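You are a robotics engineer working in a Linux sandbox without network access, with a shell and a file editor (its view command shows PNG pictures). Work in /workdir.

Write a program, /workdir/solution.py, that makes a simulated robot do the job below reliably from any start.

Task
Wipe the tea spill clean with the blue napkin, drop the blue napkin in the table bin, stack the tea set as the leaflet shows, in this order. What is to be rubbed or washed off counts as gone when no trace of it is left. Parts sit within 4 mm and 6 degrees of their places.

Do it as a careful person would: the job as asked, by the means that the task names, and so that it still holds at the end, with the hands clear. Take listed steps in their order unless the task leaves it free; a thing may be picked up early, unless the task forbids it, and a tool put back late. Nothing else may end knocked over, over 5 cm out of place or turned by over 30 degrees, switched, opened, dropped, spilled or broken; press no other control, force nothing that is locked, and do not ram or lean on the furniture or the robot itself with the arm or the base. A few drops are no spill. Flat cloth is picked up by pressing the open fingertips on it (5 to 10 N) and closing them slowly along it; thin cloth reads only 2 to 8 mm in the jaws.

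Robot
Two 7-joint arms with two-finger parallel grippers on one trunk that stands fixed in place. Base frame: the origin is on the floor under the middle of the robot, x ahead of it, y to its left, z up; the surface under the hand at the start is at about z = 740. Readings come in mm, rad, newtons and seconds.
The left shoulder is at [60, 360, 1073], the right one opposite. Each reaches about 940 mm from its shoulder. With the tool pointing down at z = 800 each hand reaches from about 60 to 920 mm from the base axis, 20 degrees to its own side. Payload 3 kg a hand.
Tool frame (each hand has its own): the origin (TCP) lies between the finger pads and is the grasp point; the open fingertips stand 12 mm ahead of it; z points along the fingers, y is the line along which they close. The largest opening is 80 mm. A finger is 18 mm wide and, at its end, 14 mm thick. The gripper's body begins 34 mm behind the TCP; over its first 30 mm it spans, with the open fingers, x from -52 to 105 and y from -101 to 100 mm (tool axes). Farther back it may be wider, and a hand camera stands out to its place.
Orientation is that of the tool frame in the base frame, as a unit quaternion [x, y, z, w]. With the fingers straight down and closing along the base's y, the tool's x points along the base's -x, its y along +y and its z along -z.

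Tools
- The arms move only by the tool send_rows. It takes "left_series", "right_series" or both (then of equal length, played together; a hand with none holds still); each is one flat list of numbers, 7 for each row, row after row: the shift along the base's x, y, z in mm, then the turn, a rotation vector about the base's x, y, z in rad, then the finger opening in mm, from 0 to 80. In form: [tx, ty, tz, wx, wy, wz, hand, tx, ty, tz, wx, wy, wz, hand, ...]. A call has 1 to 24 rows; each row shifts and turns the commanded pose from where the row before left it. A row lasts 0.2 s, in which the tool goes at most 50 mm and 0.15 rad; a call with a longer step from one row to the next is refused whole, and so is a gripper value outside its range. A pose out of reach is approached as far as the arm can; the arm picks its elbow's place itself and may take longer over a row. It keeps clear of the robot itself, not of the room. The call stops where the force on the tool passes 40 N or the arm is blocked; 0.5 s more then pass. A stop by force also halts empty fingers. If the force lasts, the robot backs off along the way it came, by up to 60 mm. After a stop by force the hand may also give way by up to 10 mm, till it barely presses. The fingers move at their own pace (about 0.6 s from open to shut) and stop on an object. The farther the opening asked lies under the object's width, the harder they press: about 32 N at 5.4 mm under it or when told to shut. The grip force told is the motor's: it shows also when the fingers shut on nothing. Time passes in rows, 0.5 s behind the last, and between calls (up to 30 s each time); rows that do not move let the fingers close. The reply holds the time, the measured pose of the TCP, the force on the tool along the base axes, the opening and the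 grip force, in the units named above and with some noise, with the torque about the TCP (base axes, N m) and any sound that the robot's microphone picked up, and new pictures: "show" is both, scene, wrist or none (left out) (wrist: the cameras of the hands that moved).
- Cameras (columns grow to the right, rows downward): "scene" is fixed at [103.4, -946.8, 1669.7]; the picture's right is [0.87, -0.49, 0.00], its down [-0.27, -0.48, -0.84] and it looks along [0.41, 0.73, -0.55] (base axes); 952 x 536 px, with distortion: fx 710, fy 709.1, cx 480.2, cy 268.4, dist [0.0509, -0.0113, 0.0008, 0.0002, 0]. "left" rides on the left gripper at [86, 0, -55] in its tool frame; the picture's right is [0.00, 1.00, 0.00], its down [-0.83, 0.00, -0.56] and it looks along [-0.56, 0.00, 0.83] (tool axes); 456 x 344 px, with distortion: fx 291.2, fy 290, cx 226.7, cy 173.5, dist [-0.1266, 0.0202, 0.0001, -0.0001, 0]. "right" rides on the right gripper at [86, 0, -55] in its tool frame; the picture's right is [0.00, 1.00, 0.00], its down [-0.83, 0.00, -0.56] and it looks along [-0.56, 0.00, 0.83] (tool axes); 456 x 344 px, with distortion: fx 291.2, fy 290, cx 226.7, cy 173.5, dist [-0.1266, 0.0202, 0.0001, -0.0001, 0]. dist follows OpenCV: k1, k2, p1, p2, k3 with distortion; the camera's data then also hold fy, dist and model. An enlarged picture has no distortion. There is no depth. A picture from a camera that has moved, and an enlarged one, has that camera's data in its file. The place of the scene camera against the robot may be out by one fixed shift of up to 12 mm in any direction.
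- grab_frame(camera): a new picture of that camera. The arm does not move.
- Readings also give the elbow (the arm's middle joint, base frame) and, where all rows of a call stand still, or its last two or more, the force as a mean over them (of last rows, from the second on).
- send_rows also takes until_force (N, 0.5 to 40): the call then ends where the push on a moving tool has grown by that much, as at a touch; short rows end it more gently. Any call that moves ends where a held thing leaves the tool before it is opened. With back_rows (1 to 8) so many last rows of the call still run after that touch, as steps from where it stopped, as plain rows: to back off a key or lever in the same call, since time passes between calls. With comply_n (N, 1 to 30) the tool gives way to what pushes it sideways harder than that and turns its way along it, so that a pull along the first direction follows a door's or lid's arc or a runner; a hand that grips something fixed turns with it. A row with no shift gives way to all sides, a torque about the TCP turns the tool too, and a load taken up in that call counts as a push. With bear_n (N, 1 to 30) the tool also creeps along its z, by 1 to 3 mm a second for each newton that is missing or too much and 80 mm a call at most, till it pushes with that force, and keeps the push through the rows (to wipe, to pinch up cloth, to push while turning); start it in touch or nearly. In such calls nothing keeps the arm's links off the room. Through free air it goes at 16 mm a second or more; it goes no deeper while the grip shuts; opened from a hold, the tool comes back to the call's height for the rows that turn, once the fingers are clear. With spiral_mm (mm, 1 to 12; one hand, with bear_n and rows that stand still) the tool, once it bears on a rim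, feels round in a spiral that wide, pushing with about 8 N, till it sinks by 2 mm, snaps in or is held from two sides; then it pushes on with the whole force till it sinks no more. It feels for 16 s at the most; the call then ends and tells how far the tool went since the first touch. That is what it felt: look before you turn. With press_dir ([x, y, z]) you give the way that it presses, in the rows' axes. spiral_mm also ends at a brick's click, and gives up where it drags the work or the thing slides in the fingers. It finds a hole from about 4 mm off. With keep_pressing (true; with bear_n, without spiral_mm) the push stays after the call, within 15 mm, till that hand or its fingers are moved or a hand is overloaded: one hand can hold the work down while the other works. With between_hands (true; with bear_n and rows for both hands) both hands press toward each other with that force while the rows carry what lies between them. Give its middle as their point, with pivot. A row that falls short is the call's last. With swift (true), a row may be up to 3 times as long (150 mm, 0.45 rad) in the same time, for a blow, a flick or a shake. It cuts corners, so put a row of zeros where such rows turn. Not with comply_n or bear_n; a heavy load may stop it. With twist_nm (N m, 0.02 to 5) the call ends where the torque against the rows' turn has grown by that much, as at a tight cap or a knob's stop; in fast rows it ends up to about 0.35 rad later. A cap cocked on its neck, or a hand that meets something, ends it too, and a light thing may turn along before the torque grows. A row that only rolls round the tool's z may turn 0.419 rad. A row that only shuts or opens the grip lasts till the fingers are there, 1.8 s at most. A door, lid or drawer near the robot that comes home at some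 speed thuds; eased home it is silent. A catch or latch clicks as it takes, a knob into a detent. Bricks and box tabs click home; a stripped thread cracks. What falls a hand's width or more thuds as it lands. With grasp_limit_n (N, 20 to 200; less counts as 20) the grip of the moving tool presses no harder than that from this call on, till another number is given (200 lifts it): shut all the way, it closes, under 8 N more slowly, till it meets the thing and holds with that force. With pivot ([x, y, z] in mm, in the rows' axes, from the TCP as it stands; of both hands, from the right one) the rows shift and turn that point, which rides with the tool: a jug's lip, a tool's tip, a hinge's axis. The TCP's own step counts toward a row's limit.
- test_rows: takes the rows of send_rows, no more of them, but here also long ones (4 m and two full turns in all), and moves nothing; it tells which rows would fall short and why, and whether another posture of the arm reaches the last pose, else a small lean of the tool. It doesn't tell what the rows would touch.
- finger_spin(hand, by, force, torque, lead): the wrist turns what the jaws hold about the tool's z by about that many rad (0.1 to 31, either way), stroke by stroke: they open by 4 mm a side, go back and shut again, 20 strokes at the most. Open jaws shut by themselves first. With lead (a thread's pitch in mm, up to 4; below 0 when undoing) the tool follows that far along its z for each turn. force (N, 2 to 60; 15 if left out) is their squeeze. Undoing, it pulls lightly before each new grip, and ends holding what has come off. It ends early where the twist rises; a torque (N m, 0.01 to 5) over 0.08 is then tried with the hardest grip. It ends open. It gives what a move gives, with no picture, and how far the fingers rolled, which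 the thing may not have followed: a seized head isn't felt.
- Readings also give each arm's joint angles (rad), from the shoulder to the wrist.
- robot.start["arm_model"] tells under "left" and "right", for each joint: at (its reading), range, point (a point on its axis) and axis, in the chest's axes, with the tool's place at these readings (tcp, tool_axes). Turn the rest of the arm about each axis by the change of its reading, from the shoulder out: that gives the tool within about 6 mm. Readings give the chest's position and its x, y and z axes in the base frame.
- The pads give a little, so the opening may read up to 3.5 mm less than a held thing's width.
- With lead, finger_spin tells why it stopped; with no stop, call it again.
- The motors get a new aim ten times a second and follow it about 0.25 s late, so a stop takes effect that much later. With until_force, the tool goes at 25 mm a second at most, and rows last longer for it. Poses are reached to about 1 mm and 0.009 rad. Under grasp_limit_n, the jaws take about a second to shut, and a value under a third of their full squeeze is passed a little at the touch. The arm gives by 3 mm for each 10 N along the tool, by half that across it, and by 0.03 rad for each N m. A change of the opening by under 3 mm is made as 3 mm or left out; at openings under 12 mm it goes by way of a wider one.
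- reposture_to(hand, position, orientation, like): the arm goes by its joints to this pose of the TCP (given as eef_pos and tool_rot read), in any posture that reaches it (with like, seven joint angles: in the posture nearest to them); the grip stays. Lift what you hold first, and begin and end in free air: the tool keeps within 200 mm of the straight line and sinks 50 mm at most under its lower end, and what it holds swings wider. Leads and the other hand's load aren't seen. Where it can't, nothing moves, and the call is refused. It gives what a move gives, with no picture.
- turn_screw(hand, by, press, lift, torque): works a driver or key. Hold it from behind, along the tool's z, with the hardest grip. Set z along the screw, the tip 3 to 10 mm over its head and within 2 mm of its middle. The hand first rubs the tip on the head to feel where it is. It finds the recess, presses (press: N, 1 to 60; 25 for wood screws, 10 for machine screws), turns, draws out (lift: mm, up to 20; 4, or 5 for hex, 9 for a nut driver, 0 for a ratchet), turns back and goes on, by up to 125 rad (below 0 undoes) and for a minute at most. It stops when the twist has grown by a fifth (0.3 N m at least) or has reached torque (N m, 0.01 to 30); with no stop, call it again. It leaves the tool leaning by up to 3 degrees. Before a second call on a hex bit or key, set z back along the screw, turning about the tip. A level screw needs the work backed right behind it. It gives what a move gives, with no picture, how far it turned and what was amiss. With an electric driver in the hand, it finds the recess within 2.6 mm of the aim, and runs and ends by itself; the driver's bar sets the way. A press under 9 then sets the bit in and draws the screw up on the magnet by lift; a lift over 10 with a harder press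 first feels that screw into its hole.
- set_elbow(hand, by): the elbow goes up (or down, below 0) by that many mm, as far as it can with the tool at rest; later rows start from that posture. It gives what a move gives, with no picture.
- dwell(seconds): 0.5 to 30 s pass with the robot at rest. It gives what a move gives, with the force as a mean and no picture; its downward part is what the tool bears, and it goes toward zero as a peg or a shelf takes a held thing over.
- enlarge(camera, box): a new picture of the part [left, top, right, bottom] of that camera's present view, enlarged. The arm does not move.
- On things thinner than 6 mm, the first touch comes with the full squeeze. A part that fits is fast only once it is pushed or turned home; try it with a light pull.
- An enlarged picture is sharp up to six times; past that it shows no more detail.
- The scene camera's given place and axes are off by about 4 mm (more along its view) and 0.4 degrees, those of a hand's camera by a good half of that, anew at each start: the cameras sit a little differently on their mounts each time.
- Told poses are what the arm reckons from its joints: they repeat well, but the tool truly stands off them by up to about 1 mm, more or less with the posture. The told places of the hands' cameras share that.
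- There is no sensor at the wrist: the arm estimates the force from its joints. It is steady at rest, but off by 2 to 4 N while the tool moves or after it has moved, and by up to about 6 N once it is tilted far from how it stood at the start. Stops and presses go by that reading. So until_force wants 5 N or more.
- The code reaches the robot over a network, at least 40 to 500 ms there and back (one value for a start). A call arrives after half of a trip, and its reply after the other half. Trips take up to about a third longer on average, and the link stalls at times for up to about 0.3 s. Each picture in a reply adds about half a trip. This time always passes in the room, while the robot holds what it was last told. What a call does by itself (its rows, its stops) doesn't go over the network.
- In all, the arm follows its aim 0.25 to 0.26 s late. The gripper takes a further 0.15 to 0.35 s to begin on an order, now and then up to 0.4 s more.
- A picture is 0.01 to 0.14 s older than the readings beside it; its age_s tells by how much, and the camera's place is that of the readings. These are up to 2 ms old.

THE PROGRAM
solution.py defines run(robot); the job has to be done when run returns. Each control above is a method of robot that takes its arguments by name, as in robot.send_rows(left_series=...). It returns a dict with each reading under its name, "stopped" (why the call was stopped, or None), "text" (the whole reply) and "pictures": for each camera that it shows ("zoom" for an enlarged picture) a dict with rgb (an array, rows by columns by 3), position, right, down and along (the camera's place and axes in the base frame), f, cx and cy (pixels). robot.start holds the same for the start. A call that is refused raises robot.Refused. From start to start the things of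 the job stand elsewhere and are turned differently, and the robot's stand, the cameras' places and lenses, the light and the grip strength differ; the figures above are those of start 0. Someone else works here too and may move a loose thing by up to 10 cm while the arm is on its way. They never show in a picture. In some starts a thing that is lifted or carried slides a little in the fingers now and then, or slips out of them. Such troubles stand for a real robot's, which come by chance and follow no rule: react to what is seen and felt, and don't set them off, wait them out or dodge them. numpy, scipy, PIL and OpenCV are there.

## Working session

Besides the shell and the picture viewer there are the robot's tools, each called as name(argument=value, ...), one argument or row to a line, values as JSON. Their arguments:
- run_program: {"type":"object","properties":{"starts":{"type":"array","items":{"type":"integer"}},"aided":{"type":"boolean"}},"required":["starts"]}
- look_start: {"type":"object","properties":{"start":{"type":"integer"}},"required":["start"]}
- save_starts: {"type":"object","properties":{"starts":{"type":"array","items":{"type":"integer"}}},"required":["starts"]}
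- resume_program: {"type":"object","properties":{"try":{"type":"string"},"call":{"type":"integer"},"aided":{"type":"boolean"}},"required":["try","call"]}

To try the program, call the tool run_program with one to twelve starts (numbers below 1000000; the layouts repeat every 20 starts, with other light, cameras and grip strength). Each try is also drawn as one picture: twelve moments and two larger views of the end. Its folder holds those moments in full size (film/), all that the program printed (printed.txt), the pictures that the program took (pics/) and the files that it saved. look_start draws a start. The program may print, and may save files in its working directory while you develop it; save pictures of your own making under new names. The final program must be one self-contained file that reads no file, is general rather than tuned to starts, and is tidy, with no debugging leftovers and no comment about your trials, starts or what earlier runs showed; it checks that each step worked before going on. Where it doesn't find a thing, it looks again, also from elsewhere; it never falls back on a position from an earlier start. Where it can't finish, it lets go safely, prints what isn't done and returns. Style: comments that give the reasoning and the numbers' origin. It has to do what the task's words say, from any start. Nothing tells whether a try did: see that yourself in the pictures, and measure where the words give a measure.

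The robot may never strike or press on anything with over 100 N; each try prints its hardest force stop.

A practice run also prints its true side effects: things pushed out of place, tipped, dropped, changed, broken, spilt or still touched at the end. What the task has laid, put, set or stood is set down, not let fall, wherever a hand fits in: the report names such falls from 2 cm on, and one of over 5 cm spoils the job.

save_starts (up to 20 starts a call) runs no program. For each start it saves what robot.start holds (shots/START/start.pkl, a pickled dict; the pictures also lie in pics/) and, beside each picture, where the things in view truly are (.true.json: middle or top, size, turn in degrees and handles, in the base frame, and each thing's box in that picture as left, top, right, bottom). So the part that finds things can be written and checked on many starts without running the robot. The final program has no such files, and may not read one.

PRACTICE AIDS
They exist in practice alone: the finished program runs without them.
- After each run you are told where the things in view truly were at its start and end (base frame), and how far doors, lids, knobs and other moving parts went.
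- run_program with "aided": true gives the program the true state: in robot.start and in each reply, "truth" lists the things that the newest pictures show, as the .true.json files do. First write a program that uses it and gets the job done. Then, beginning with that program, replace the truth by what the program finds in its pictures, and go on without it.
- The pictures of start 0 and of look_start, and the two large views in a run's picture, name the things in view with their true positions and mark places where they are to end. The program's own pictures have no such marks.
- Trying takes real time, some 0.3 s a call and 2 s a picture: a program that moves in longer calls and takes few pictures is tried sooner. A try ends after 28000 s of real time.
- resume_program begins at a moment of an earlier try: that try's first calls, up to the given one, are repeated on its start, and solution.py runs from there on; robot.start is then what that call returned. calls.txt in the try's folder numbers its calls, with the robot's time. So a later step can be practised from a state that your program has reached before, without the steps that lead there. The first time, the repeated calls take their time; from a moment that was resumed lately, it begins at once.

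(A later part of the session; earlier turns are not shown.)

```bash
cd /workdir; for s in 1 10 5 6 12 7; do echo == $s; cut -c5-130 runs/012_start$s/log.txt | sed 's/\.0\b//g'; done
```

```text
== 1
   7.2     truth moved teapot [752, -239, 777] -> [706, -274, 777] 119 0
   8     truth moved teapot [706, -274, 777] -> [673, -299, 777] 118 0
  12.1  in w 13.9 F[0.5, -1.3, 2.3] [673, -299, 777] yaw 118 tilt 0
  13.8  open 21 w 21.1 F[-0.1, -2, 1.6] [673, -299, 777] yaw 118 tilt 0
  15.7  open 24 w 24.1 F[-0.1, -2, 1.6] [673, -299, 777] yaw 118 tilt 0
  16.9  open 27 w 27.2 F[-0.1, -2, 1.5] [673, -299, 777] yaw 118 tilt 0
  18.8  open 30 w 30.3 F[0, -2, 1.5] [673, -299, 777] yaw 118 tilt 0
  20.6  open 33 w 33 F[0, -1.9, 1.5] [673, -299, 777] yaw 118 tilt 0
  22.3  open 45 w 45.2 F[0.4, -1.2, 1.5] [673, -299, 777] yaw 118 tilt 0
  29.8  up w 45.2 F[0.9, -1.2, 0.1] [673, -299, 777] yaw 118 tilt 0
  32.3  down w 45.2 F[0.2, 1, 1.5] [673, -299, 777] yaw 118 tilt 0
  34  close 26 w 26.2 F[-0.1, -0.2, 1] [673, -299, 777] yaw 118 tilt 0
  35.5  close 22 w 22.1 F[-0.1, -0.2, 1.1] [673, -299, 777] yaw 118 tilt 0
  37.2  close 18 w 18 F[-0.2, -0.3, 1] [673, -299, 777] yaw 118 tilt 0
  38.7  close 14 w 13.9 F[-0.1, -0.2, 1] [673, -299, 777] yaw 118 tilt 0
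  40.8  out w 13.9 F[0.1, -0.9, 0.8] [673, -299, 777] yaw 118 tilt 0
  46.9  in w 13.9 F[1.4, -0.1, 0.3] [673, -299, 777] yaw 118 tilt 0
  53  open 45 w 30.3 F[1.8, 0.4, 0.5] [673, -299, 777] yaw 118 tilt 1
  54.9     truth moved teapot [673, -299, 777] -> [673, -299, 816] 118 1
  57.8     truth moved tea strainer [594, -258, 771] -> [581, -264, 771] 4 0
  60.5  up w 30.6 F[0.5, -0.8, -2.4] [673, -299, 817] yaw 118 tilt 1
  63.1     truth moved teapot [673, -299, 817] -> [673, -299, 777] 118 1
  63.1  down w 30.6 F[0.4, -1.6, -1.2] [673, -299, 777] yaw 118 tilt 1
  65.4     truth moved teapot [673, -299, 777] -> [676, -298, 777] 107 0
  65.4  close 26 w 24.1 F[0.2, -2.3, 1] [676, -298, 777] yaw 107 tilt 0
  67.3  close 22 w 22.4 F[0.7, -1.1, 1.1] [676, -298, 777] yaw 108 tilt 0
  69.5  close 18 w 17.7 F[0.7, -1.4, 0.9] [676, -298, 777] yaw 108 tilt 0
  71.3  close 14 w 13.9 F[0.7, -1.4, 0.9] [676, -298, 777] yaw 108 tilt 0
  73.2  out w 13.9 F[0.7, -0.3, 0.5] [676, -298, 777] yaw 108 tilt 0
  79.9  in w 13.9 F[0.4, -1.2, 0] [676, -298, 777] yaw 108 tilt 0
  86  open 45 w 30.3 F[-0.5, -1.3, 0.1] [676, -298, 777] yaw 109 tilt 0
  87.7     truth moved teapot [676, -298, 777] -> [676, -298, 816] 108 0
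  93.4  up w 30.6 F[0.8, 0.6, -3.2] [677, -298, 817] yaw 109 tilt 0
  95.9     truth moved teapot [677, -298, 817] -> [676, -298, 777] 109 0
  95.9  down w 30.6 F[1.1, -1.7, 2.4] [676, -298, 777] yaw 109 tilt 0
  97.9     truth moved teapot [676, -298, 777] -> [680, -301, 777] 119 0
  97.9  close 6 w 6.8 F[-0.1, -1.1, 0.5] [680, -301, 777] yaw 119 tilt 0
 100  out w 6.8 F[1.1, -0.6, 0.2] [680, -301, 777] yaw 119 tilt 0
 100  cpu 1.6669103
== 10
   6.4     truth moved teapot [744, -144, 777] -> [787, -107, 777] -127 0
   7.2     truth moved teapot [787, -107, 777] -> [809, -88, 777] -126 0
  11.4  in w 14.1 F[1, 1.7, 2.4] [809, -88, 777] yaw -126 tilt 0
  12.8  open 21 w 21.1 F[0.7, 1.7, 2.4] [809, -88, 777] yaw -126 tilt 0
  14.6  open 24 w 24.2 F[0.4, 1.7, 2.3] [809, -88, 777] yaw -126 tilt 0
  15.9  open 27 w 27 F[0.6, 1.9, 2.2] [809, -88, 777] yaw -126 tilt 0
  17.6  open 30 w 30.1 F[0.7, 1.8, 2.5] [809, -88, 777] yaw -126 tilt 0
  18.9  open 33 w 33.1 F[0.6, 1.7, 2] [809, -88, 777] yaw -126 tilt 0
  20.7  open 45 w 45.1 F[0.6, 1.7, 2.3] [809, -88, 777] yaw -126 tilt 0
  28.1  up w 45.1 F[0.9, 1.1, 1.5] [809, -88, 777] yaw -126 tilt 0
  30.5  down w 45.1 F[0.2, 1, 1.8] [809, -88, 777] yaw -126 tilt 0
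  32.2  close 26 w 26.1 F[0.4, 1.9, 1.8] [809, -88, 777] yaw -126 tilt 0
  33.9  close 22 w 22.1 F[0.3, 1.7, 1.8] [809, -88, 777] yaw -126 tilt 0
  35.5  close 18 w 18.1 F[0.4, 1.7, 1.8] [809, -88, 777] yaw -126 tilt 0
  37.2  close 14 w 14.1 F[0.5, 1.9, 1.6] [809, -88, 777] yaw -126 tilt 0
  39.3  out w 14.1 F[0.5, 0.7, 0.8] [809, -88, 777] yaw -126 tilt 0
  45.2  in w 14.1 F[-0.5, 1.7, 2.6] [809, -88, 777] yaw -126 tilt 0
  51.3  open 45 w 30.7 F[-0.3, 0.6, 0.3] [809, -88, 777] yaw -125 tilt 0
  53.2     truth moved teapot [809, -88, 777] -> [809, -88, 818] -126 0
  58.7  up w 31 F[0, 1.4, -0.5] [808, -88, 818] yaw -125 tilt 1
  61.2     truth moved teapot [808, -88, 818] -> [809, -88, 777] -125 0
  61.2  down w 31 F[0.8, 1.2, 0.3] [809, -88, 777] yaw -125 tilt 0
  62.8  close 26 w 25.3 F[1.1, 1.1, 1.2] [809, -88, 777] yaw -126 tilt 0
  64.5  close 22 w 22.2 F[0.7, 1.3, 1.4] [809, -88, 777] yaw -126 tilt 0
  66.2  close 18 w 18.2 F[0.6, 1.2, 1.2] [809, -88, 777] yaw -126 tilt 0
  67.6  close 14 w 14.2 F[0.8, 1.2, 1.4] [809, -88, 777] yaw -126 tilt 0
  69.7  out w 14.2 F[0, 1.3, 1.9] [809, -88, 777] yaw -126 tilt 0
  76.2  in w 14.2 F[0.2, 1, 2.2] [809, -88, 777] yaw -126 tilt 0
  82.3  open 45 w 29.8 F[-0.7, 0.6, 0.5] [811, -89, 777] yaw -126 tilt 0
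  84     truth moved teapot [811, -89, 777] -> [811, -88, 816] -126 1
  89.5  up w 30.1 F[0.1, 0, -2] [811, -89, 817] yaw -125 tilt 0
  92.7     truth moved teapot [811, -89, 817] -> [811, -89, 777] -126 0
  92.7  down w 30.1 F[1, 1.8, 3.1] [811, -89, 777] yaw -126 tilt 0
  95.8  close 6 w 5.9 F[0.4, 0.7, -0.3] [810, -88, 777] yaw -125 tilt 0
  97.7  out w 5.9 F[-0.5, 1.1, 0.8] [810, -88, 777] yaw -125 tilt 0
  97.7  cpu 1.608507308
== 5
  12.5  in w 14.3 F[0.3, -0.2, 1.4] [733, -135, 777] yaw 58 tilt 0
  14.4  open 24 w 24.3 F[0.2, -0.5, 1.5] [733, -135, 777] yaw 58 tilt 0
  20.6  open 33 w 28.1 F[1.2, -0.6, 1.5] [733, -135, 777] yaw 59 tilt 0
  22.6     truth moved teapot [733, -135, 777] -> [733, -135, 815] 59 1
  28.4  up w 28.1 F[0.4, -1, -2.2] [733, -135, 817] yaw 59 tilt 1
  31     truth moved teapot [733, -135, 817] -> [733, -135, 777] 58 0
  31  down w 28.1 F[1.9, -1.1, 3.5] [733, -135, 777] yaw 59 tilt 0
  33.3  close 14 w 14.3 F[1.2, -0.4, 1.4] [733, -136, 777] yaw 59 tilt 0
  35.6  out w 14.3 F[0, -0.9, 0.3] [733, -136, 777] yaw 59 tilt 0
  42.1  in w 14.3 F[0.4, -0.2, 2.5] [733, -136, 777] yaw 59 tilt 0
  48.3  open 33 w 27.8 F[-0.1, -0.2, 2.3] [733, -136, 777] yaw 59 tilt 0
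  50.4     truth moved teapot [733, -136, 777] -> [733, -135, 817] 59 1
  56.2  up w 28.1 F[0.9, -0.8, -1.8] [734, -135, 817] yaw 59 tilt 0
  58.9     truth moved teapot [734, -135, 817] -> [734, -136, 777] 59 0
  58.9  down w 27.8 F[1.9, -0.7, 1.4] [734, -136, 777] yaw 59 tilt 0
  61.3  close 14 w 13.8 F[1.9, -1.2, 1.5] [734, -135, 777] yaw 58 tilt 0
  63.5  out w 13.8 F[0.5, -0.5, -0.3] [734, -135, 777] yaw 58 tilt 0
  70.7  in w 13.8 F[1.2, -0.8, 1.5] [734, -135, 777] yaw 58 tilt 0
  77  open 33 w 28.1 F[1.5, -1.5, 1.4] [734, -135, 777] yaw 59 tilt 0
  79     truth moved teapot [734, -135, 777] -> [734, -136, 816] 60 1
  84.8  up w 28.1 F[1.3, -0.5, -1.6] [734, -136, 817] yaw 60 tilt 0
  87.5     truth moved teapot [734, -136, 817] -> [734, -134, 777] 59 0
  87.5  down w 27.8 F[1.1, -1.1, 2.9] [734, -134, 777] yaw 59 tilt 0
  89.8  close 6 w 5.9 F[0.6, -0.5, 2] [734, -134, 777] yaw 59 tilt 0
  92.1  out w 5.9 F[0.3, -0.8, 0.3] [734, -134, 777] yaw 59 tilt 0
  92.1  cpu 1.22326002
== 6
   8.4     truth moved teapot [737, -183, 777] -> [795, -184, 777] -93 0
   9.5     truth moved teapot [795, -184, 777] -> [826, -184, 777] -93 0
  14.1  in w 13.7 F[-1, 0.6, 0.8] [826, -184, 777] yaw -93 tilt 0
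  16.3  open 24 w 23.6 F[-1, 0.7, 0.7] [826, -184, 777] yaw -93 tilt 0
  18.6  open 33 w 32.7 F[-1, 0.6, 0.8] [826, -184, 777] yaw -93 tilt 0
  27.6  up w 32.7 F[0.2, 1.3, 0.7] [826, -184, 777] yaw -93 tilt 0
  30.8  down w 32.7 F[-0.2, 0.7, 2] [826, -184, 777] yaw -93 tilt 0
  32.9  close 14 w 13.7 F[-0.5, 0.4, 1.2] [826, -184, 777] yaw -93 tilt 0
  35.8  out w 13.7 F[0.5, -0.2, -0.8] [826, -184, 777] yaw -93 tilt 0
  43.6  in w 13.7 F[0.9, 1.2, 1.8] [826, -184, 777] yaw -93 tilt 0
  50.4  open 33 w 27.4 F[-0.6, 1.3, 2.8] [826, -184, 777] yaw -94 tilt 0
  52.7     truth moved teapot [826, -184, 777] -> [826, -184, 816] -93 0
  59.1  up w 27.4 F[0.4, 1.9, -1.7] [826, -184, 817] yaw -93 tilt 0
  62.4     truth moved teapot [826, -184, 817] -> [826, -184, 777] -93 0
  62.4  down w 27.4 F[-0.3, 1.8, 3.3] [825, -184, 777] yaw -93 tilt 0
  65.1  close 14 w 13.7 F[0.3, 0.9, 1.8] [826, -184, 777] yaw -94 tilt 0
  67.8  out w 13.7 F[-0.6, 0.9, 1.1] [826, -184, 777] yaw -94 tilt 0
  76.1  in w 13.7 F[1.9, 0.1, 1.7] [826, -184, 777] yaw -94 tilt 0
  82.9  open 33 w 27.4 F[2.5, 0.3, 2.9] [825, -184, 777] yaw -94 tilt 0
  85.6     truth moved teapot [825, -184, 777] -> [824, -184, 815] -94 1
  88.8     truth moved teapot [824, -184, 815] -> [825, -185, 818] -65 1
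  92.1  up w 27.4 F[0.7, 0.1, -1.9] [826, -184, 817] yaw -94 tilt 1
  95.3     truth moved teapot [826, -184, 817] -> [826, -185, 777] -93 1
  95.3  down w 27.4 F[0.6, 0, -0.9] [826, -185, 777] yaw -93 tilt 1
  98.1  close 6 w 6.8 F[0.7, 0.9, 1.1] [827, -185, 777] yaw -91 tilt 0
 100.8  out w 6.8 F[0.9, -0.1, 0.3] [827, -185, 777] yaw -91 tilt 0
 100.8  cpu 1.277945799
== 12
  13.3  in w 14 F[1, -0.7, 0.4] [610, 146, 773] yaw -85 tilt 0
  15.4  open 38 w 37.8 F[0.9, -0.8, 0.3] [610, 146, 773] yaw -85 tilt 0
  17.1  open 41 w 40.6 F[0.9, -0.9, 0.1] [610, 146, 773] yaw -85 tilt 0
  19.2  open 44 w 41.4 F[0.9, -0.7, 0.2] [610, 146, 773] yaw -85 tilt 0
  25.7  open 47 w 42.6 F[1.3, -0.9, 0.2] [610, 146, 773] yaw -85 tilt 0
  32.2  open 50 w 43.1 F[1.3, -0.7, 0.4] [610, 146, 773] yaw -86 tilt 0
  38.7  open 53 w 43.7 F[1.1, -0.7, 0.2] [610, 146, 773] yaw -86 tilt 0
  41     truth moved tea cup [610, 146, 773] -> [611, 145, 813] -86 0
  44     truth moved tea cup [611, 145, 813] -> [618, 148, 813] -57 0
  46     truth moved tea cup [618, 148, 813] -> [611, 146, 813] -86 0
  47  up w 43.7 F[0.1, -1.3, -2] [610, 145, 814] yaw -86 tilt 1
  49.8     truth moved tea cup [610, 145, 814] -> [611, 146, 773] -86 0
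  49.8  down w 43.7 F[0.3, -0.1, 1.5] [611, 146, 773] yaw -86 tilt 0
  52.4  close 30 w 29.7 F[0.6, -0.1, 1.4] [611, 146, 773] yaw -85 tilt 0
  54.9  out w 29.7 F[-0.4, -1.4, 0.1] [611, 146, 773] yaw -85 tilt 0
  62.2  in w 13.7 F[0.2, -1.3, 1.2] [611, 146, 773] yaw -85 tilt 0
  68.7  open 53 w 44.2 F[0.8, -1.2, 0.9] [611, 146, 773] yaw -85 tilt 0
  70.8     truth moved tea cup [611, 146, 773] -> [610, 145, 812] -85 0
  73.8     truth moved tea cup [610, 145, 812] -> [618, 149, 812] -57 0
  75.8     truth moved tea cup [618, 149, 812] -> [610, 146, 813] -86 0
  76.8  up w 44.5 F[0.4, -0.8, -2.2] [611, 145, 812] yaw -86 tilt 0
  79.6     truth moved tea cup [611, 145, 812] -> [612, 146, 773] -85 0
  79.6  down w 44.5 F[-0.7, -1.9, 3.2] [612, 146, 773] yaw -85 tilt 0
  82.1     truth moved tea cup [612, 146, 773] -> [607, 143, 773] -92 0
  82.1  close 30 w 30.2 F[0, -1.2, 1] [607, 143, 773] yaw -92 tilt 0
  84.6  out w 30.2 F[0, -0.8, -1.1] [607, 143, 773] yaw -92 tilt 0
  92.5  in w 14.3 F[0.1, -0.8, 1.6] [607, 143, 773] yaw -92 tilt 0
  99  open 53 w 44.2 F[-0.1, -0.6, 2.5] [608, 143, 773] yaw -92 tilt 0
 101     truth moved tea cup [608, 143, 773] -> [608, 142, 812] -92 0
 104     truth moved tea cup [608, 142, 812] -> [617, 144, 813] -63 1
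 106.1     truth moved tea cup [617, 144, 813] -> [608, 142, 813] -92 0
 107.1  up w 44.2 F[1, -0.6, -1.8] [608, 142, 812] yaw -92 tilt 0
 109.9     truth moved tea cup [608, 142, 812] -> [608, 142, 773] -92 0
 109.9  down w 44.2 F[0.1, 0.6, 3.5] [608, 142, 773] yaw -92 tilt 0
 112.4  close 6 w 6.2 F[-0.3, -0.6, 0.9] [608, 142, 773] yaw -92 tilt 0
 114.9  out w 6.2 F[-1.1, -0.7, -0.6] [608, 142, 773] yaw -92 tilt 0
 114.9  cpu 1.469633979
== 7
  12.1  in w 14.1 F[0.4, 0.2, 1.3] [611, 67, 773] yaw 115 tilt 0
  13.8  open 42 w 41 F[1.1, 1, 1.8] [611, 67, 773] yaw 115 tilt 0
  20  open 53 w 44.9 F[0.6, 0.4, 1.8] [611, 67, 773] yaw 115 tilt 0
  21.7     truth moved tea cup [611, 67, 773] -> [612, 67, 812] 115 1
  24.6     truth moved tea cup [612, 67, 812] -> [605, 63, 812] 144 0
  26.4     truth moved tea cup [605, 63, 812] -> [611, 67, 813] 115 1
  27.3  up w 44.9 F[0.3, 1, -0.5] [612, 66, 812] yaw 115 tilt 0
  29.9     truth moved tea cup [612, 66, 812] -> [612, 67, 773] 115 0
  29.9  down w 44.9 F[-0.9, 1.3, 4.1] [612, 67, 773] yaw 115 tilt 0
  31.7  close 30 w 30 F[0.3, 1.4, 1.4] [612, 67, 773] yaw 115 tilt 0
  33.8  out w 30 F[-0.5, -0.3, -0.8] [612, 67, 773] yaw 115 tilt 0
  40.3  in w 13.9 F[2.1, 0.1, 0.9] [612, 67, 773] yaw 115 tilt 0
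  46.4  open 53 w 44.2 F[1.9, -0.4, 0.2] [612, 67, 773] yaw 115 tilt 0
  48.4     truth moved tea cup [612, 67, 773] -> [612, 69, 814] 115 1
  51.2     truth moved tea cup [612, 69, 814] -> [606, 62, 813] 143 0
  53.1     truth moved tea cup [606, 62, 813] -> [612, 68, 814] 115 0
  54  up w 44.4 F[1.4, 0.3, -1.8] [613, 67, 814] yaw 115 tilt 0
  56.5     truth moved tea cup [613, 67, 814] -> [612, 68, 773] 115 0
  56.5  down w 44.2 F[-0.2, 2, -0.2] [612, 68, 773] yaw 115 tilt 0
  58.6  close 30 w 30.2 F[0.5, 0.4, 0.7] [612, 68, 773] yaw 115 tilt 0
  60.7  out w 30.2 F[0.8, 0.4, -1.1] [612, 68, 773] yaw 115 tilt 0
  68  in w 14.3 F[-2.1, -1, 1.9] [612, 68, 773] yaw 115 tilt 0
  74.1  open 53 w 44.9 F[-2.6, -1, 1.6] [612, 68, 773] yaw 115 tilt 0
  76     truth moved tea cup [612, 68, 773] -> [612, 68, 812] 115 0
  78.9     truth moved tea cup [612, 68, 812] -> [606, 64, 814] 143 0
  80.7     truth moved tea cup [606, 64, 814] -> [611, 68, 813] 115 0
  81.6  up w 44.9 F[0.4, 2.2, -1.6] [613, 68, 813] yaw 115 tilt 0
  84.1     truth moved tea cup [613, 68, 813] -> [612, 68, 773] 115 0
  84.1  down w 44.9 F[0.2, 1.3, 0.4] [612, 68, 773] yaw 115 tilt 0
  86.6  close 6 w 6 F[0.2, 1.6, 0.5] [612, 68, 773] yaw 115 tilt 0
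  88.5  out w 6 F[-0.2, -0.3, -0.6] [612, 68, 773] yaw 115 tilt 0
  88.5  cpu 1.31386498
```

```bash
cd /workdir; ls; wc -l dev/*.py; cat dev/build.sh
```

```text
dev
pics
runs
shots
solution.py
start0
tmp
   35 dev/off.py
  287 dev/p1_shapes.py
  212 dev/p2_vision.py
  152 dev/p3_find.py
  149 dev/p4_arm.py
  493 dev/p5_job.py
   25 dev/prof.py
   75 dev/spy.py
   14 dev/tile.py
    8 dev/truth.py
   64 dev/xlib.py
 1514 total
#!/bin/sh
# build.sh [final]
cd /workdir; cat dev/p[0-9]_*.py > solution.py
[ "$1" = final ] || cat dev/spy.py >> solution.py
python3 -m py_compile solution.py; rm -rf __pycache__
```

```bash
cd /workdir; cat dev/p1_shapes.py dev/p2_vision.py
```

```text
from collections import namedtuple
from copy import copy
from itertools import product

import cv2
import numpy as np
from scipy import ndimage
from scipy.optimize import least_squares
from scipy.spatial import cKDTree
from scipy.spatial.transform import Rotation

TABLE = 740.0  # height of the table top, from the task sheet
UP = np.array([0.0, 0.0, 1.0])
DEG = np.pi / 180


class Trouble(Exception):
    """A step did not go as planned. It may be worth another attempt."""


# ---------------------------------------------------------------- geometry

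def turn(vector):
    return Rotation.from_rotvec(vector).as_matrix()


def turn_of(matrix):
    return Rotation.from_matrix(matrix).as_rotvec()


def heading(angle):
    """The level unit vector(s) at that angle from the x axis."""
    return np.stack([np.cos(angle), np.sin(angle), np.zeros_like(angle)], -1)


def bearing(vector):
    return np.arctan2(vector[1], vector[0])


def wrap(angle, period=2 * np.pi):
    return (angle + period / 2) % period - period / 2


def norm(vectors):
    return np.linalg.norm(vectors, axis=-1)


def unit(vectors):
    return vectors / np.maximum(norm(vectors), 1e-9)[..., None]


def along(line, step):
    """Points about `step` apart on a polyline, and the segment that each lies on."""
    points, segments = [], []
    for a, b in zip(line[:-1], line[1:]):
        count = max(1, round(norm(b - a) / step))
        points += [a + (b - a) * (k + 0.5) / count for k in range(count)]
        segments += [b - a] * count
    return np.array(points), np.array(segments)


def grid(span, step):
    """Level shifts of up to `span` each way."""
    return np.array([(x, y, 0.0) for x, y in product(np.arange(-span, span + 0.01, step), repeat=2)])


def circle(radius, z):
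    """Points and tangents of a level circle round the z axis."""
    angles = np.linspace(0, 2 * np.pi, 64 if radius > 15 else 24, endpoint=False)
    return radius * heading(angles) + z * UP, heading(angles + np.pi / 2)


class Pose:
    """A place and three axes (the columns of `rot`) in the base frame."""

    def __init__(self, pos, rot):
        self.pos, self.rot = np.array(pos, float), rot

    @property
    def yaw(self):
        return bearing(self.rot[:, 1]) - np.pi / 2  # by the y axis, which a tool keeps level

    @property
    def tilt(self):
        return np.arccos(min(1.0, abs(self.rot[2, 2])))

    def to_base(self, points):
        return points @ self.rot.T + self.pos

    def to_own(self, points):
        return (points - self.pos) @ self.rot

    def at(self, pos, rot):
        twin = copy(self)
        twin.pos, twin.rot = np.array(pos, float), rot
        return twin

    def moved(self, shift=(0, 0, 0), spin=(0, 0, 0)):
        return self.at(self.pos + shift, turn(spin) @ self.rot)

    def at_height(self, z):
        return self.at((*self.pos[:2], z), self.rot)

    def carried(self, start, end):
        """Where this comes to if it rides with something that goes from `start` to `end`."""
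        return self.at(end.to_base(start.to_own(self.pos)), end.rot @ start.rot.T @ self.rot)


def tool(pos, yaw, lean=0.0):
    """A tool pose with the fingers down, leaning toward `yaw` and closing square to it.

    The camera looks that way too, from behind the fingers.
    """
    return Pose(pos, turn(yaw * UP) @ turn((0, np.pi - lean, 0)))


# ------------------------------------------------------------------ shapes
# A shape stands on z = 0 of its own frame. It tells which edges show from a viewpoint (to fit
# it to a picture), how deep a point lies in it (what it hides) and its skin (what to keep off).

class Turned:
    """A body of revolution, with tubes in its x-z plane for handle (+x) and spout."""

    def __init__(self, profile, mouth=None, tubes=()):
        self.profile = np.array(profile, float)  # (radius, z) from the foot up
        self.mouth = mouth  # inner radius at the top
        self.tubes = [np.array(tube, float) for tube in tubes]  # (x, z, radius)
        self.radius, self.height = self.profile.max(0)
        self.period = 2 * np.pi if tubes else 0  # the turn after which it looks the same
        self.beads = np.vstack([along(tube, 4)[0] for tube in self.tubes] + [np.zeros((0, 3))])
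        self.centres = np.insert(self.beads[:, :2], 1, 0, axis=1)
        self.skin = np.vstack(
            [circle(r, z)[0][::2] for r, z in [*along(self.profile, 12)[0], *self.profile[[0, -1]]]]
            + [self.centres + self.beads[:, 2:] * side for side in np.r_[np.eye(3), -np.eye(3)]])
        widest = self.profile[self.profile[:, 0] == self.radius][-1]
        self.marks = [circle(*self.profile[-1]), circle(*((mouth, self.height) if mouth else widest))]

    def depth(self, points):
        z = points[..., 2]
        wall = np.interp(z, self.profile[:, 1], self.profile[:, 0]) - norm(points[..., :2])
        depth = np.minimum(wall, np.minimum(z, self.height - z))
        if self.tubes:
            near = abs(points[..., 1]) < self.beads[:, 2].max()
            inside = self.beads[:, 2] - norm(points[near][:, None] - self.centres)
            depth[near] = np.maximum(depth[near], inside.max(1))
        return depth

    def edges(self, eye):
        found = [circle(self.mouth, self.height)] if self.mouth else []
        slopes = unit(np.diff(np.vstack([(0, 0), self.profile, (0, self.height)]), axis=0))
        for corner, below, above in zip(self.profile, slopes[:-1], slopes[1:]):
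            # A sharp convex corner always shows, a blunt one only where it is the outline.
            points, tangents = circle(*corner)
            outward, sight = np.cross(tangents, UP), eye - points
            faces = [((s[1] * outward - s[0] * UP) * sight).sum(1) > 0 for s in (below, above)]
            bend = wrap(bearing(above) - bearing(below))
            shown = (bend > 60 * DEG) | (bend > 0) & (faces[0] != faces[1])
            found.append((points[shown], tangents[shown]))
        # The outline of each cone of the wall: where its normal is square to the line of sight.
        (r, z), (dr, dz) = (a.T for a in along(self.profile, 3))
        cosine = (r + (eye[2] - z) * dr / np.maximum(dz, 1e-6)) / max(norm(eye[:2]), 1e-6)
        shown = abs(cosine) < 1
        for side in (-1, 1):
            outward = heading(bearing(eye) + side * np.arccos(cosine[shown]))
            found.append((outward * r[shown, None] + UP * z[shown, None],
                          unit(outward * dr[shown, None] + UP * dz[shown, None])))
            for tube in self.tubes:
                beads, steps = along(tube, 2.5)
                centres, tangents = (np.insert(a[:, :2], 1, 0, axis=1) for a in (beads, steps))
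                across = unit(np.cross(tangents, eye - centres))
                found.append((centres + side * beads[:, 2:] * across, unit(tangents)))
        return tuple(np.vstack(part) for part in zip(*found))


class Slab:
    """A plate with rounded corners. With `sag`, its top arches down to both y sides."""

    def __init__(self, length, width, height, corner, sag=0.0, disc=None):
        self.half = np.array([length, width]) / 2
        self.height, self.corner, self.sag = height, corner, sag
        self.radius = norm(self.half - corner) + corner
        self.period = np.pi / 2 if length == width else np.pi
        ways = heading((np.arange(4)[:, None] + np.linspace(0.01, 0.99, 4)).ravel() * np.pi / 2)
        corners = np.sign(ways[:, :2]) * (self.half - corner) + corner * ways[:, :2]
        flat, steps = along(np.vstack([corners, corners[0]]), 4)
        outline = self.on_top(flat), unit(self.on_top(flat + 0.01 * steps) - self.on_top(flat))
        self.marks = [outline, circle(disc, height)] if disc else [outline]
        self.skin = np.vstack([outline[0], outline[0] * (1, 1, 0 if sag == 0 else 1),
                               *(self.on_top(flat[::2] * share) for share in (0.6, 0.2))])

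    def top(self, y):
        return self.height - self.sag * (y / self.half[1]) ** 2

    def on_top(self, flat):
        return np.c_[flat, self.top(flat[:, 1])]

    def depth(self, points):
        beyond = abs(points[..., :2]) - (self.half - self.corner)
        side = self.corner - norm(np.maximum(beyond, 0)) - np.minimum(beyond.max(-1), 0)
        z = points[..., 2]
        return np.minimum(side, np.minimum(z, self.top(points[..., 1]) - z))

    def edges(self, eye):
        return tuple(np.vstack(part) for part in zip(*self.marks))


def handle(root, reach, low, high, bend=12.0, radius=4.2):
    """The centre line of a C-shaped handle."""
    arc = [(reach - bend + bend * np.sin(a), bend - bend * np.cos(a))
           for a in np.linspace(0, np.pi / 2, 4)]
    line = [(root, high), *[(x, high - z) for x, z in arc],
            *[(x, low + z) for x, z in arc[::-1]], (root, low)]
    return [(x, z, radius) for x, z in line]


# The things' own dimensions in mm, measured on close-up pictures of them.
SHAPES = {
    "trivet": Slab(155.6, 155.6, 7, corner=14, disc=54),
    "cup": Turned([(35, 0), (40.7, 12.5), (40.6, 66)], 36.4, [handle(41, 68.2, 16, 52)]),
    "teapot": Turned([(30, 0), (34, 3), (34, 8), (40, 8), (46.6, 17), (47.5, 34), (44.8, 54),
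                      (31.5, 68.5), (31.6, 74)], 27.5,
                     [handle(47, 74, 20.8, 55.3), [(-47, 32, 9), (-63.5, 39, 8), (-77.3, 68, 4.7)]]),
    "strainer": Turned([(21, 0), (26.5, 7), (26.5, 52), (30.6, 52), (30.6, 62)], 24.1),
    "lid": Turned([(19, 0), (22.5, 3), (22.5, 9), (31.8, 9), (31.8, 10.8), (7, 18), (8.5, 20.5),
                   (8.5, 30.7), (6, 33)]),
    "bin": Turned([(83.5, 0), (87.5, 100)]),
    "napkin": Slab(110, 105.5, 24.2, corner=1, sag=14.5),  # as it lies draped over its block
    "block": Slab(80, 45, 21, corner=3),
}


class Thing(Pose):
    """A shape at a place; `pos` is the middle of its foot."""

    def __init__(self, name, pos, rot=np.eye(3)):
        super().__init__(pos, rot)
        self.name, self.shape = name, SHAPES[name]

    @property
    def skin(self):
        return self.to_base(self.shape.skin)

    def hides(self, points, eye, margin=-0.4):
        """Whether it, grown by `margin`, stands between each point and the eye.

        The default shrinks it a little, so that it does not hide its own outline.
        """
        points, eye = self.to_own(points), self.to_own(eye)
        middle = self.shape.height / 2 * UP
        size = norm(self.shape.skin - middle).max() + abs(margin)
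        rays = unit(eye - points)
        nearest = ((middle - points) * rays).sum(1)
        close = norm(points + rays * np.maximum(nearest, 0)[:, None] - middle) < size
        steps = np.maximum(nearest[close, None] + np.arange(-size, size, 3.0), 0)
        hidden = np.zeros(len(points), bool)
        hidden[close] = (self.shape.depth(
            points[close, None] + rays[close, None] * steps[..., None]) > -margin).any(1)
        return hidden


def gripper_boxes(opening):
    """The gripper as boxes (low and high corner, tool frame); the first four are the fingers.

    Sizes are from the task sheet, split up after a side view of the gripper.
    """
    w = opening / 2
    return np.array([
        [(-9, w, -9), (9, w + 14, 12)], [(-9, -w - 14, -9), (9, -w, 12)],
        [(-11, w + 7, -34), (11, w + 26, -9)], [(-11, -w - 26, -34), (11, -w - 7, -9)],
        [(-19, -101, -60), (19, 101, -34)],  # palm
        [(-32, -104, -110), (32, 104, -60)],
        [(68, -18, -90), (110, 18, -42)],  # camera
        [(-53, -15, -88), (-26, 15, -34)],  # fitting opposite the camera
        [(-60, -60, -300), (60, 60, -110)],  # wrist
    ], float)




def pad_edges(side):
    """Points and tangents of the straight edges of one black pad, wide open, in the tool frame."""
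    lines = np.array([[(9, 0.5, 10.3), (9, 7, 10.3)], [(9, 8.9, 8), (9, 8.9, -3)],
                      [(7, 8.3, -3.8), (-9, 8.3, -3.8)], [(-9.9, 7.5, -3.8), (-9.9, 2, -3.8)]])
    parts = [along((line + (0, 40, 0)) * (1, side, 1), 0.5) for line in lines]
    return [np.vstack(part) for part in zip(*parts)]


# ---------------------------------------------------------------- pictures

def sample(image, uv):
    """The image's values at pixel places given in an array of any shape (..., 2)."""
    flat = uv.reshape(-1, 2).astype(np.float32)
    rows = np.pad(flat, ((0, 1024 - len(flat) % 1024), (0, 0))).reshape(-1, 1024, 2)
    values = cv2.remap(image, rows, None, cv2.INTER_LINEAR, borderMode=cv2.BORDER_CONSTANT)
    return values.reshape(-1, *image.shape[2:])[:len(flat)].reshape(uv.shape[:-1] + image.shape[2:])


class Camera:
    """A hand camera at one moment.

    `mount` is the shift and turn (camera axes) by which it sits off its told pose. All pictures
    of a hand share that array, so calibrating it corrects the earlier pictures too.
    """

    def __init__(self, data, mount):
        self.told_axes = np.array([data["right"], data["down"], data["along"]]).T
        self.told_eye = np.array(data["position"])
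        self.focal = np.array([data["f"], data.get("fy", data["f"])])
        self.centre = np.array([data["cx"], data["cy"]]) - 0.5  # told from the pixel's corner
        self.dist = np.array(data.get("dist", np.zeros(5)), float)
        self.size = np.array(data["rgb"].shape[1::-1])
        self.mount = mount

    @property
    def axes(self):
        return self.told_axes @ turn(self.mount[3:])

    @property
    def eye(self):
        return self.told_eye + self.told_axes @ self.mount[:3]

    def project(self, points):
        local = (points - self.eye) @ self.axes
        x, y = (np.clip(local[..., k] / np.maximum(local[..., 2], 1e-3), -1.5, 1.5) for k in (0, 1))
        k1, k2, p1, p2, k3 = self.dist
        r2 = x * x + y * y
        gain = 1 + r2 * (k1 + r2 * (k2 + r2 * k3)) + 2 * (p1 * y + p2 * x)
        return np.stack([x * gain + p2 * r2, y * gain + p1 * r2], -1) * self.focal + self.centre

    def rays(self, uv):
        plain = cv2.undistortPoints(((uv - self.centre) / self.focal)[:, None], np.eye(3), self.dist)
        return unit(np.c_[plain[:, 0], np.ones(len(uv))] @ self.axes.T)

    def pixels_per_mm(self, point):
        return self.focal[0] / max((point - self.eye) @ self.axes[:, 2], 30.0)


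class View(Camera):
    """A picture. Its channels are logarithms (brightness, red against green, yellow against
    blue), in which exposure and colour cast are mere offsets that edges do not feel."""

    def __init__(self, data, mount, screens=()):
        super().__init__(data, mount)
        self.rgb = np.ascontiguousarray(data["rgb"])
        red, green, blue = np.log(self.rgb.astype(np.float32) + 20).transpose(2, 0, 1)
        self.tones = np.dstack([(red + green + blue) / 3, red - green, (red + green) / 2 - blue])
        # Colour counts double: the glaze differs from the table in tint more than in brightness.
        self.smooth = cv2.GaussianBlur(self.tones * np.float32([1, 2, 2]), (0, 0), 0.9)
        self.slopes = [cv2.Sobel(self.smooth, -1, 1 - k, k, scale=1 / 8) for k in (0, 1)]
        # Most of any picture is smooth, so its median slope tells the grain.
        self.grain = max(2.5 * np.median(norm(np.dstack(self.slopes))), 0.008)
        self.clear = self.mask_off(screens)
        self.tones -= np.median(self.tones[self.clear > 0], 0)  # most of it is plain table

    def mask_off(self, screens):
        """A picture that is 0 on and near the hull of each set of points, and 1 elsewhere."""
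        hulls = np.zeros(self.tones.shape[:2], np.uint8)
        for points in screens:
            cv2.fillConvexPoly(hulls, cv2.convexHull(np.int32(self.project(points))), 1)
        return np.float32(ndimage.binary_erosion(hulls == 0, iterations=4))

    def shows(self, points):
        return sample(self.clear, self.project(points)) > 0.5

    def tones_at(self, points, things=()):
        """The three tones at the points, and whether each shows past the things."""
        uv = self.project(points)
        shown = sample(self.clear * self.mask_off(thing.skin for thing in things), uv) > 0.5
        return *np.moveaxis(sample(cv2.GaussianBlur(self.tones, (0, 0), 1), uv), -1, 0), shown

    def edge_at(self, uv, normals):
        """The slope across the normals, and how like an edge that is: 1 for a clear edge,
        -1 for one that crosses it, 0 on average in plain or patterned places."""
        gx, gy = (sample(slope, uv) for slope in self.slopes)
        nx, ny = normals[..., :1], normals[..., 1:]
        across, lengthwise = ((gx * nx + gy * ny) ** 2).sum(-1), ((gx * ny - gy * nx) ** 2).sum(-1)
        likeness = (across - lengthwise) / (across + lengthwise + self.grain ** 2)
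        return np.sqrt(across), likeness * sample(self.clear, uv)

    def trace(self, points, tangents):
        """Where edge points fall in the picture, and their normals there."""
        uv = self.project(points)
        return uv, unit(self.project(points + 0.1 * tangents) - uv)[..., ::-1] * (1, -1)

    def outline(self, thing, others=()):
        """The thing's edge points and tangents that should show here, in the base frame."""
        points, tangents = thing.shape.edges(thing.to_own(self.eye))
        points, tangents = thing.to_base(points), tangents @ thing.rot.T
        shown = self.shows(points)
        for body in [thing, *(other for other in others if other.name != thing.name)]:
            shown[shown] = ~body.hides(points[shown], self.eye)
        return points[shown], tangents[shown]

    def match(self, thing, others, reach):
        """Pair the thing's edge points with the picture's edges within `reach` mm.

        Gives the points (own frame), normals, edge pixels and weights (0: no edge there).
        """
        points, tangents = self.outline(thing, others)
        uv, normals = self.trace(points, tangents)
        span = max(reach * self.pixels_per_mm(thing.pos), 1.5)
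        steps = np.arange(-np.ceil(2 * span) - 1, np.ceil(2 * span) + 2) / 2
        slope, likeness = self.edge_at(uv[:, None] + steps[:, None] * normals[:, None],
                                       normals[:, None])
        before, here, after = slope[:, :-2], slope[:, 1:-1], slope[:, 2:]
        weight = np.where((here >= before) & (here > after) & (likeness[:, 1:-1] > 0.35),
                          likeness[:, 1:-1], 0)
        offset = steps[1:-1] + 0.25 * (after - before) / np.maximum(2 * here - before - after, 1e-9)
        merit = weight * np.sqrt(here) * np.exp(-(steps[1:-1] / span) ** 2)
        best = np.arange(len(uv)), merit.argmax(1)
        offset = np.where(weight[best] > 0, offset[best], 0)
        return thing.to_own(points), normals, uv + offset[:, None] * normals, weight[best]


# ------------------------------------------------- fitting shapes to pictures

# How far a fit may shift (mm) and turn (rad) a thing, as standard deviations in base axes.
SEEN = 0.58  # the least support of a real thing; stray edges alone give up to about 0.5
STANDING = np.array([10, 10, 0, 0, 0, 0.3])
LOOSE = np.array([4, 4, 3, 0.08, 0.08, 0.15])
MOUNT = np.array([2.5, 2.5, 3.5, 0.004, 0.004, 0.004])  # the task sheet's mounting error


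def slide(thing, views, others, span, step):
    """The thing shifted, by up to `span` mm each way, to where its edges show best."""
    shifts = grid(span, step)
    score = -1e-3 * norm(shifts)
    for view in views:
        points, tangents = (a[::2] for a in view.outline(thing, others))
        normals = view.trace(points, tangents)[1]
        score += view.edge_at(view.project(points + shifts[:, None]), normals)[1].sum(1)
    return thing.moved(shifts[score.argmax()])


def swivel(thing, views, others, span, step=3 * DEG):
    """The thing turned about its axis, by up to `span` each way, to where its edges show best."""
    def score(candidate):
        # An edge that should show and doesn't counts against a turn; a hidden one is neutral.
        return sum((view.edge_at(*view.trace(*view.outline(candidate, others)))[1] - 0.25).sum()
                   for view in views)
    if not thing.shape.period:
        return thing
    return max((thing.moved(spin=a * thing.rot[:, 2]) for a in np.arange(-span, span, step)), key=score)


def refine(thing, views, others, freedom=STANDING, reaches=(1.5, 1.0, 0.7)):
    """Draw the thing's outline onto the nearby edges, looking less far each round."""
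    def placed(scaled):
        change = np.zeros(6)
        change[freedom > 0] = scaled * freedom[freedom > 0]
        return thing.moved(change[:3], change[3:])

    def misfit(scaled):
        body = placed(scaled)
        gaps = np.concatenate([((view.project(body.to_base(points)) - edge) * normals).sum(1) * weight
                               for view, (points, normals, edge, weight) in zip(views, matches)])
        # Gaps beyond a pixel count little (Cauchy loss): shadows and glints are edges too.
        return np.r_[np.sign(gaps) * np.sqrt(np.log1p(gaps ** 2)), scaled]

    best = np.zeros(np.count_nonzero(freedom))
    for reach in reaches:
        matches = [view.match(placed(best), others, reach) for view in views]
        best = least_squares(misfit, best, method="lm", max_nfev=60).x
    return placed(best)


def calibrate(views, pads):
    """Set a camera's mount by its own finger pads, one in each view. Tells whether they showed.

    Two spots in the picture fix the camera's shift and roll. Pitch and yaw stay open, but
    their 0.2 degrees come to under 0.5 mm within a hand's breadth of the fingers.
    """
    def misfit(scaled):
        views[0].mount[:] = scaled * MOUNT
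        told = [view.project(points).mean(0) for view, (points, _) in zip(views, pads)]
        return np.r_[10 * np.ravel(np.subtract(told, seen)), scaled]

    for span, step in ((8, 0.2), (1.4, 0.07), (0.3, 0.015)):  # mm
        seen, shares = [], []
        for view, pad in zip(views, pads):
            uv, normals = view.trace(*pad)
            shifts = grid(span, step)[:, :2] * view.pixels_per_mm(pad[0][0])
            slope, likeness = view.edge_at(uv + shifts[:, None], normals)
            best = (np.sqrt(slope) * likeness).sum(1).argmax()
            seen.append(uv.mean(0) + shifts[best])
            shares.append(likeness[best].mean())
        misfit(least_squares(misfit, np.zeros(6)).x)
    return min(shares)


def support(thing, views, others=()):
    """The share of the thing's expected edge points at which the pictures do show an edge.

    Twenty missing points are added, so that a mere glimpse cannot score well.
    """
    weights = np.concatenate([view.match(thing, others, 0.7)[3] for view in views] + [np.zeros(20)])
    return np.mean(weights > 0)
```

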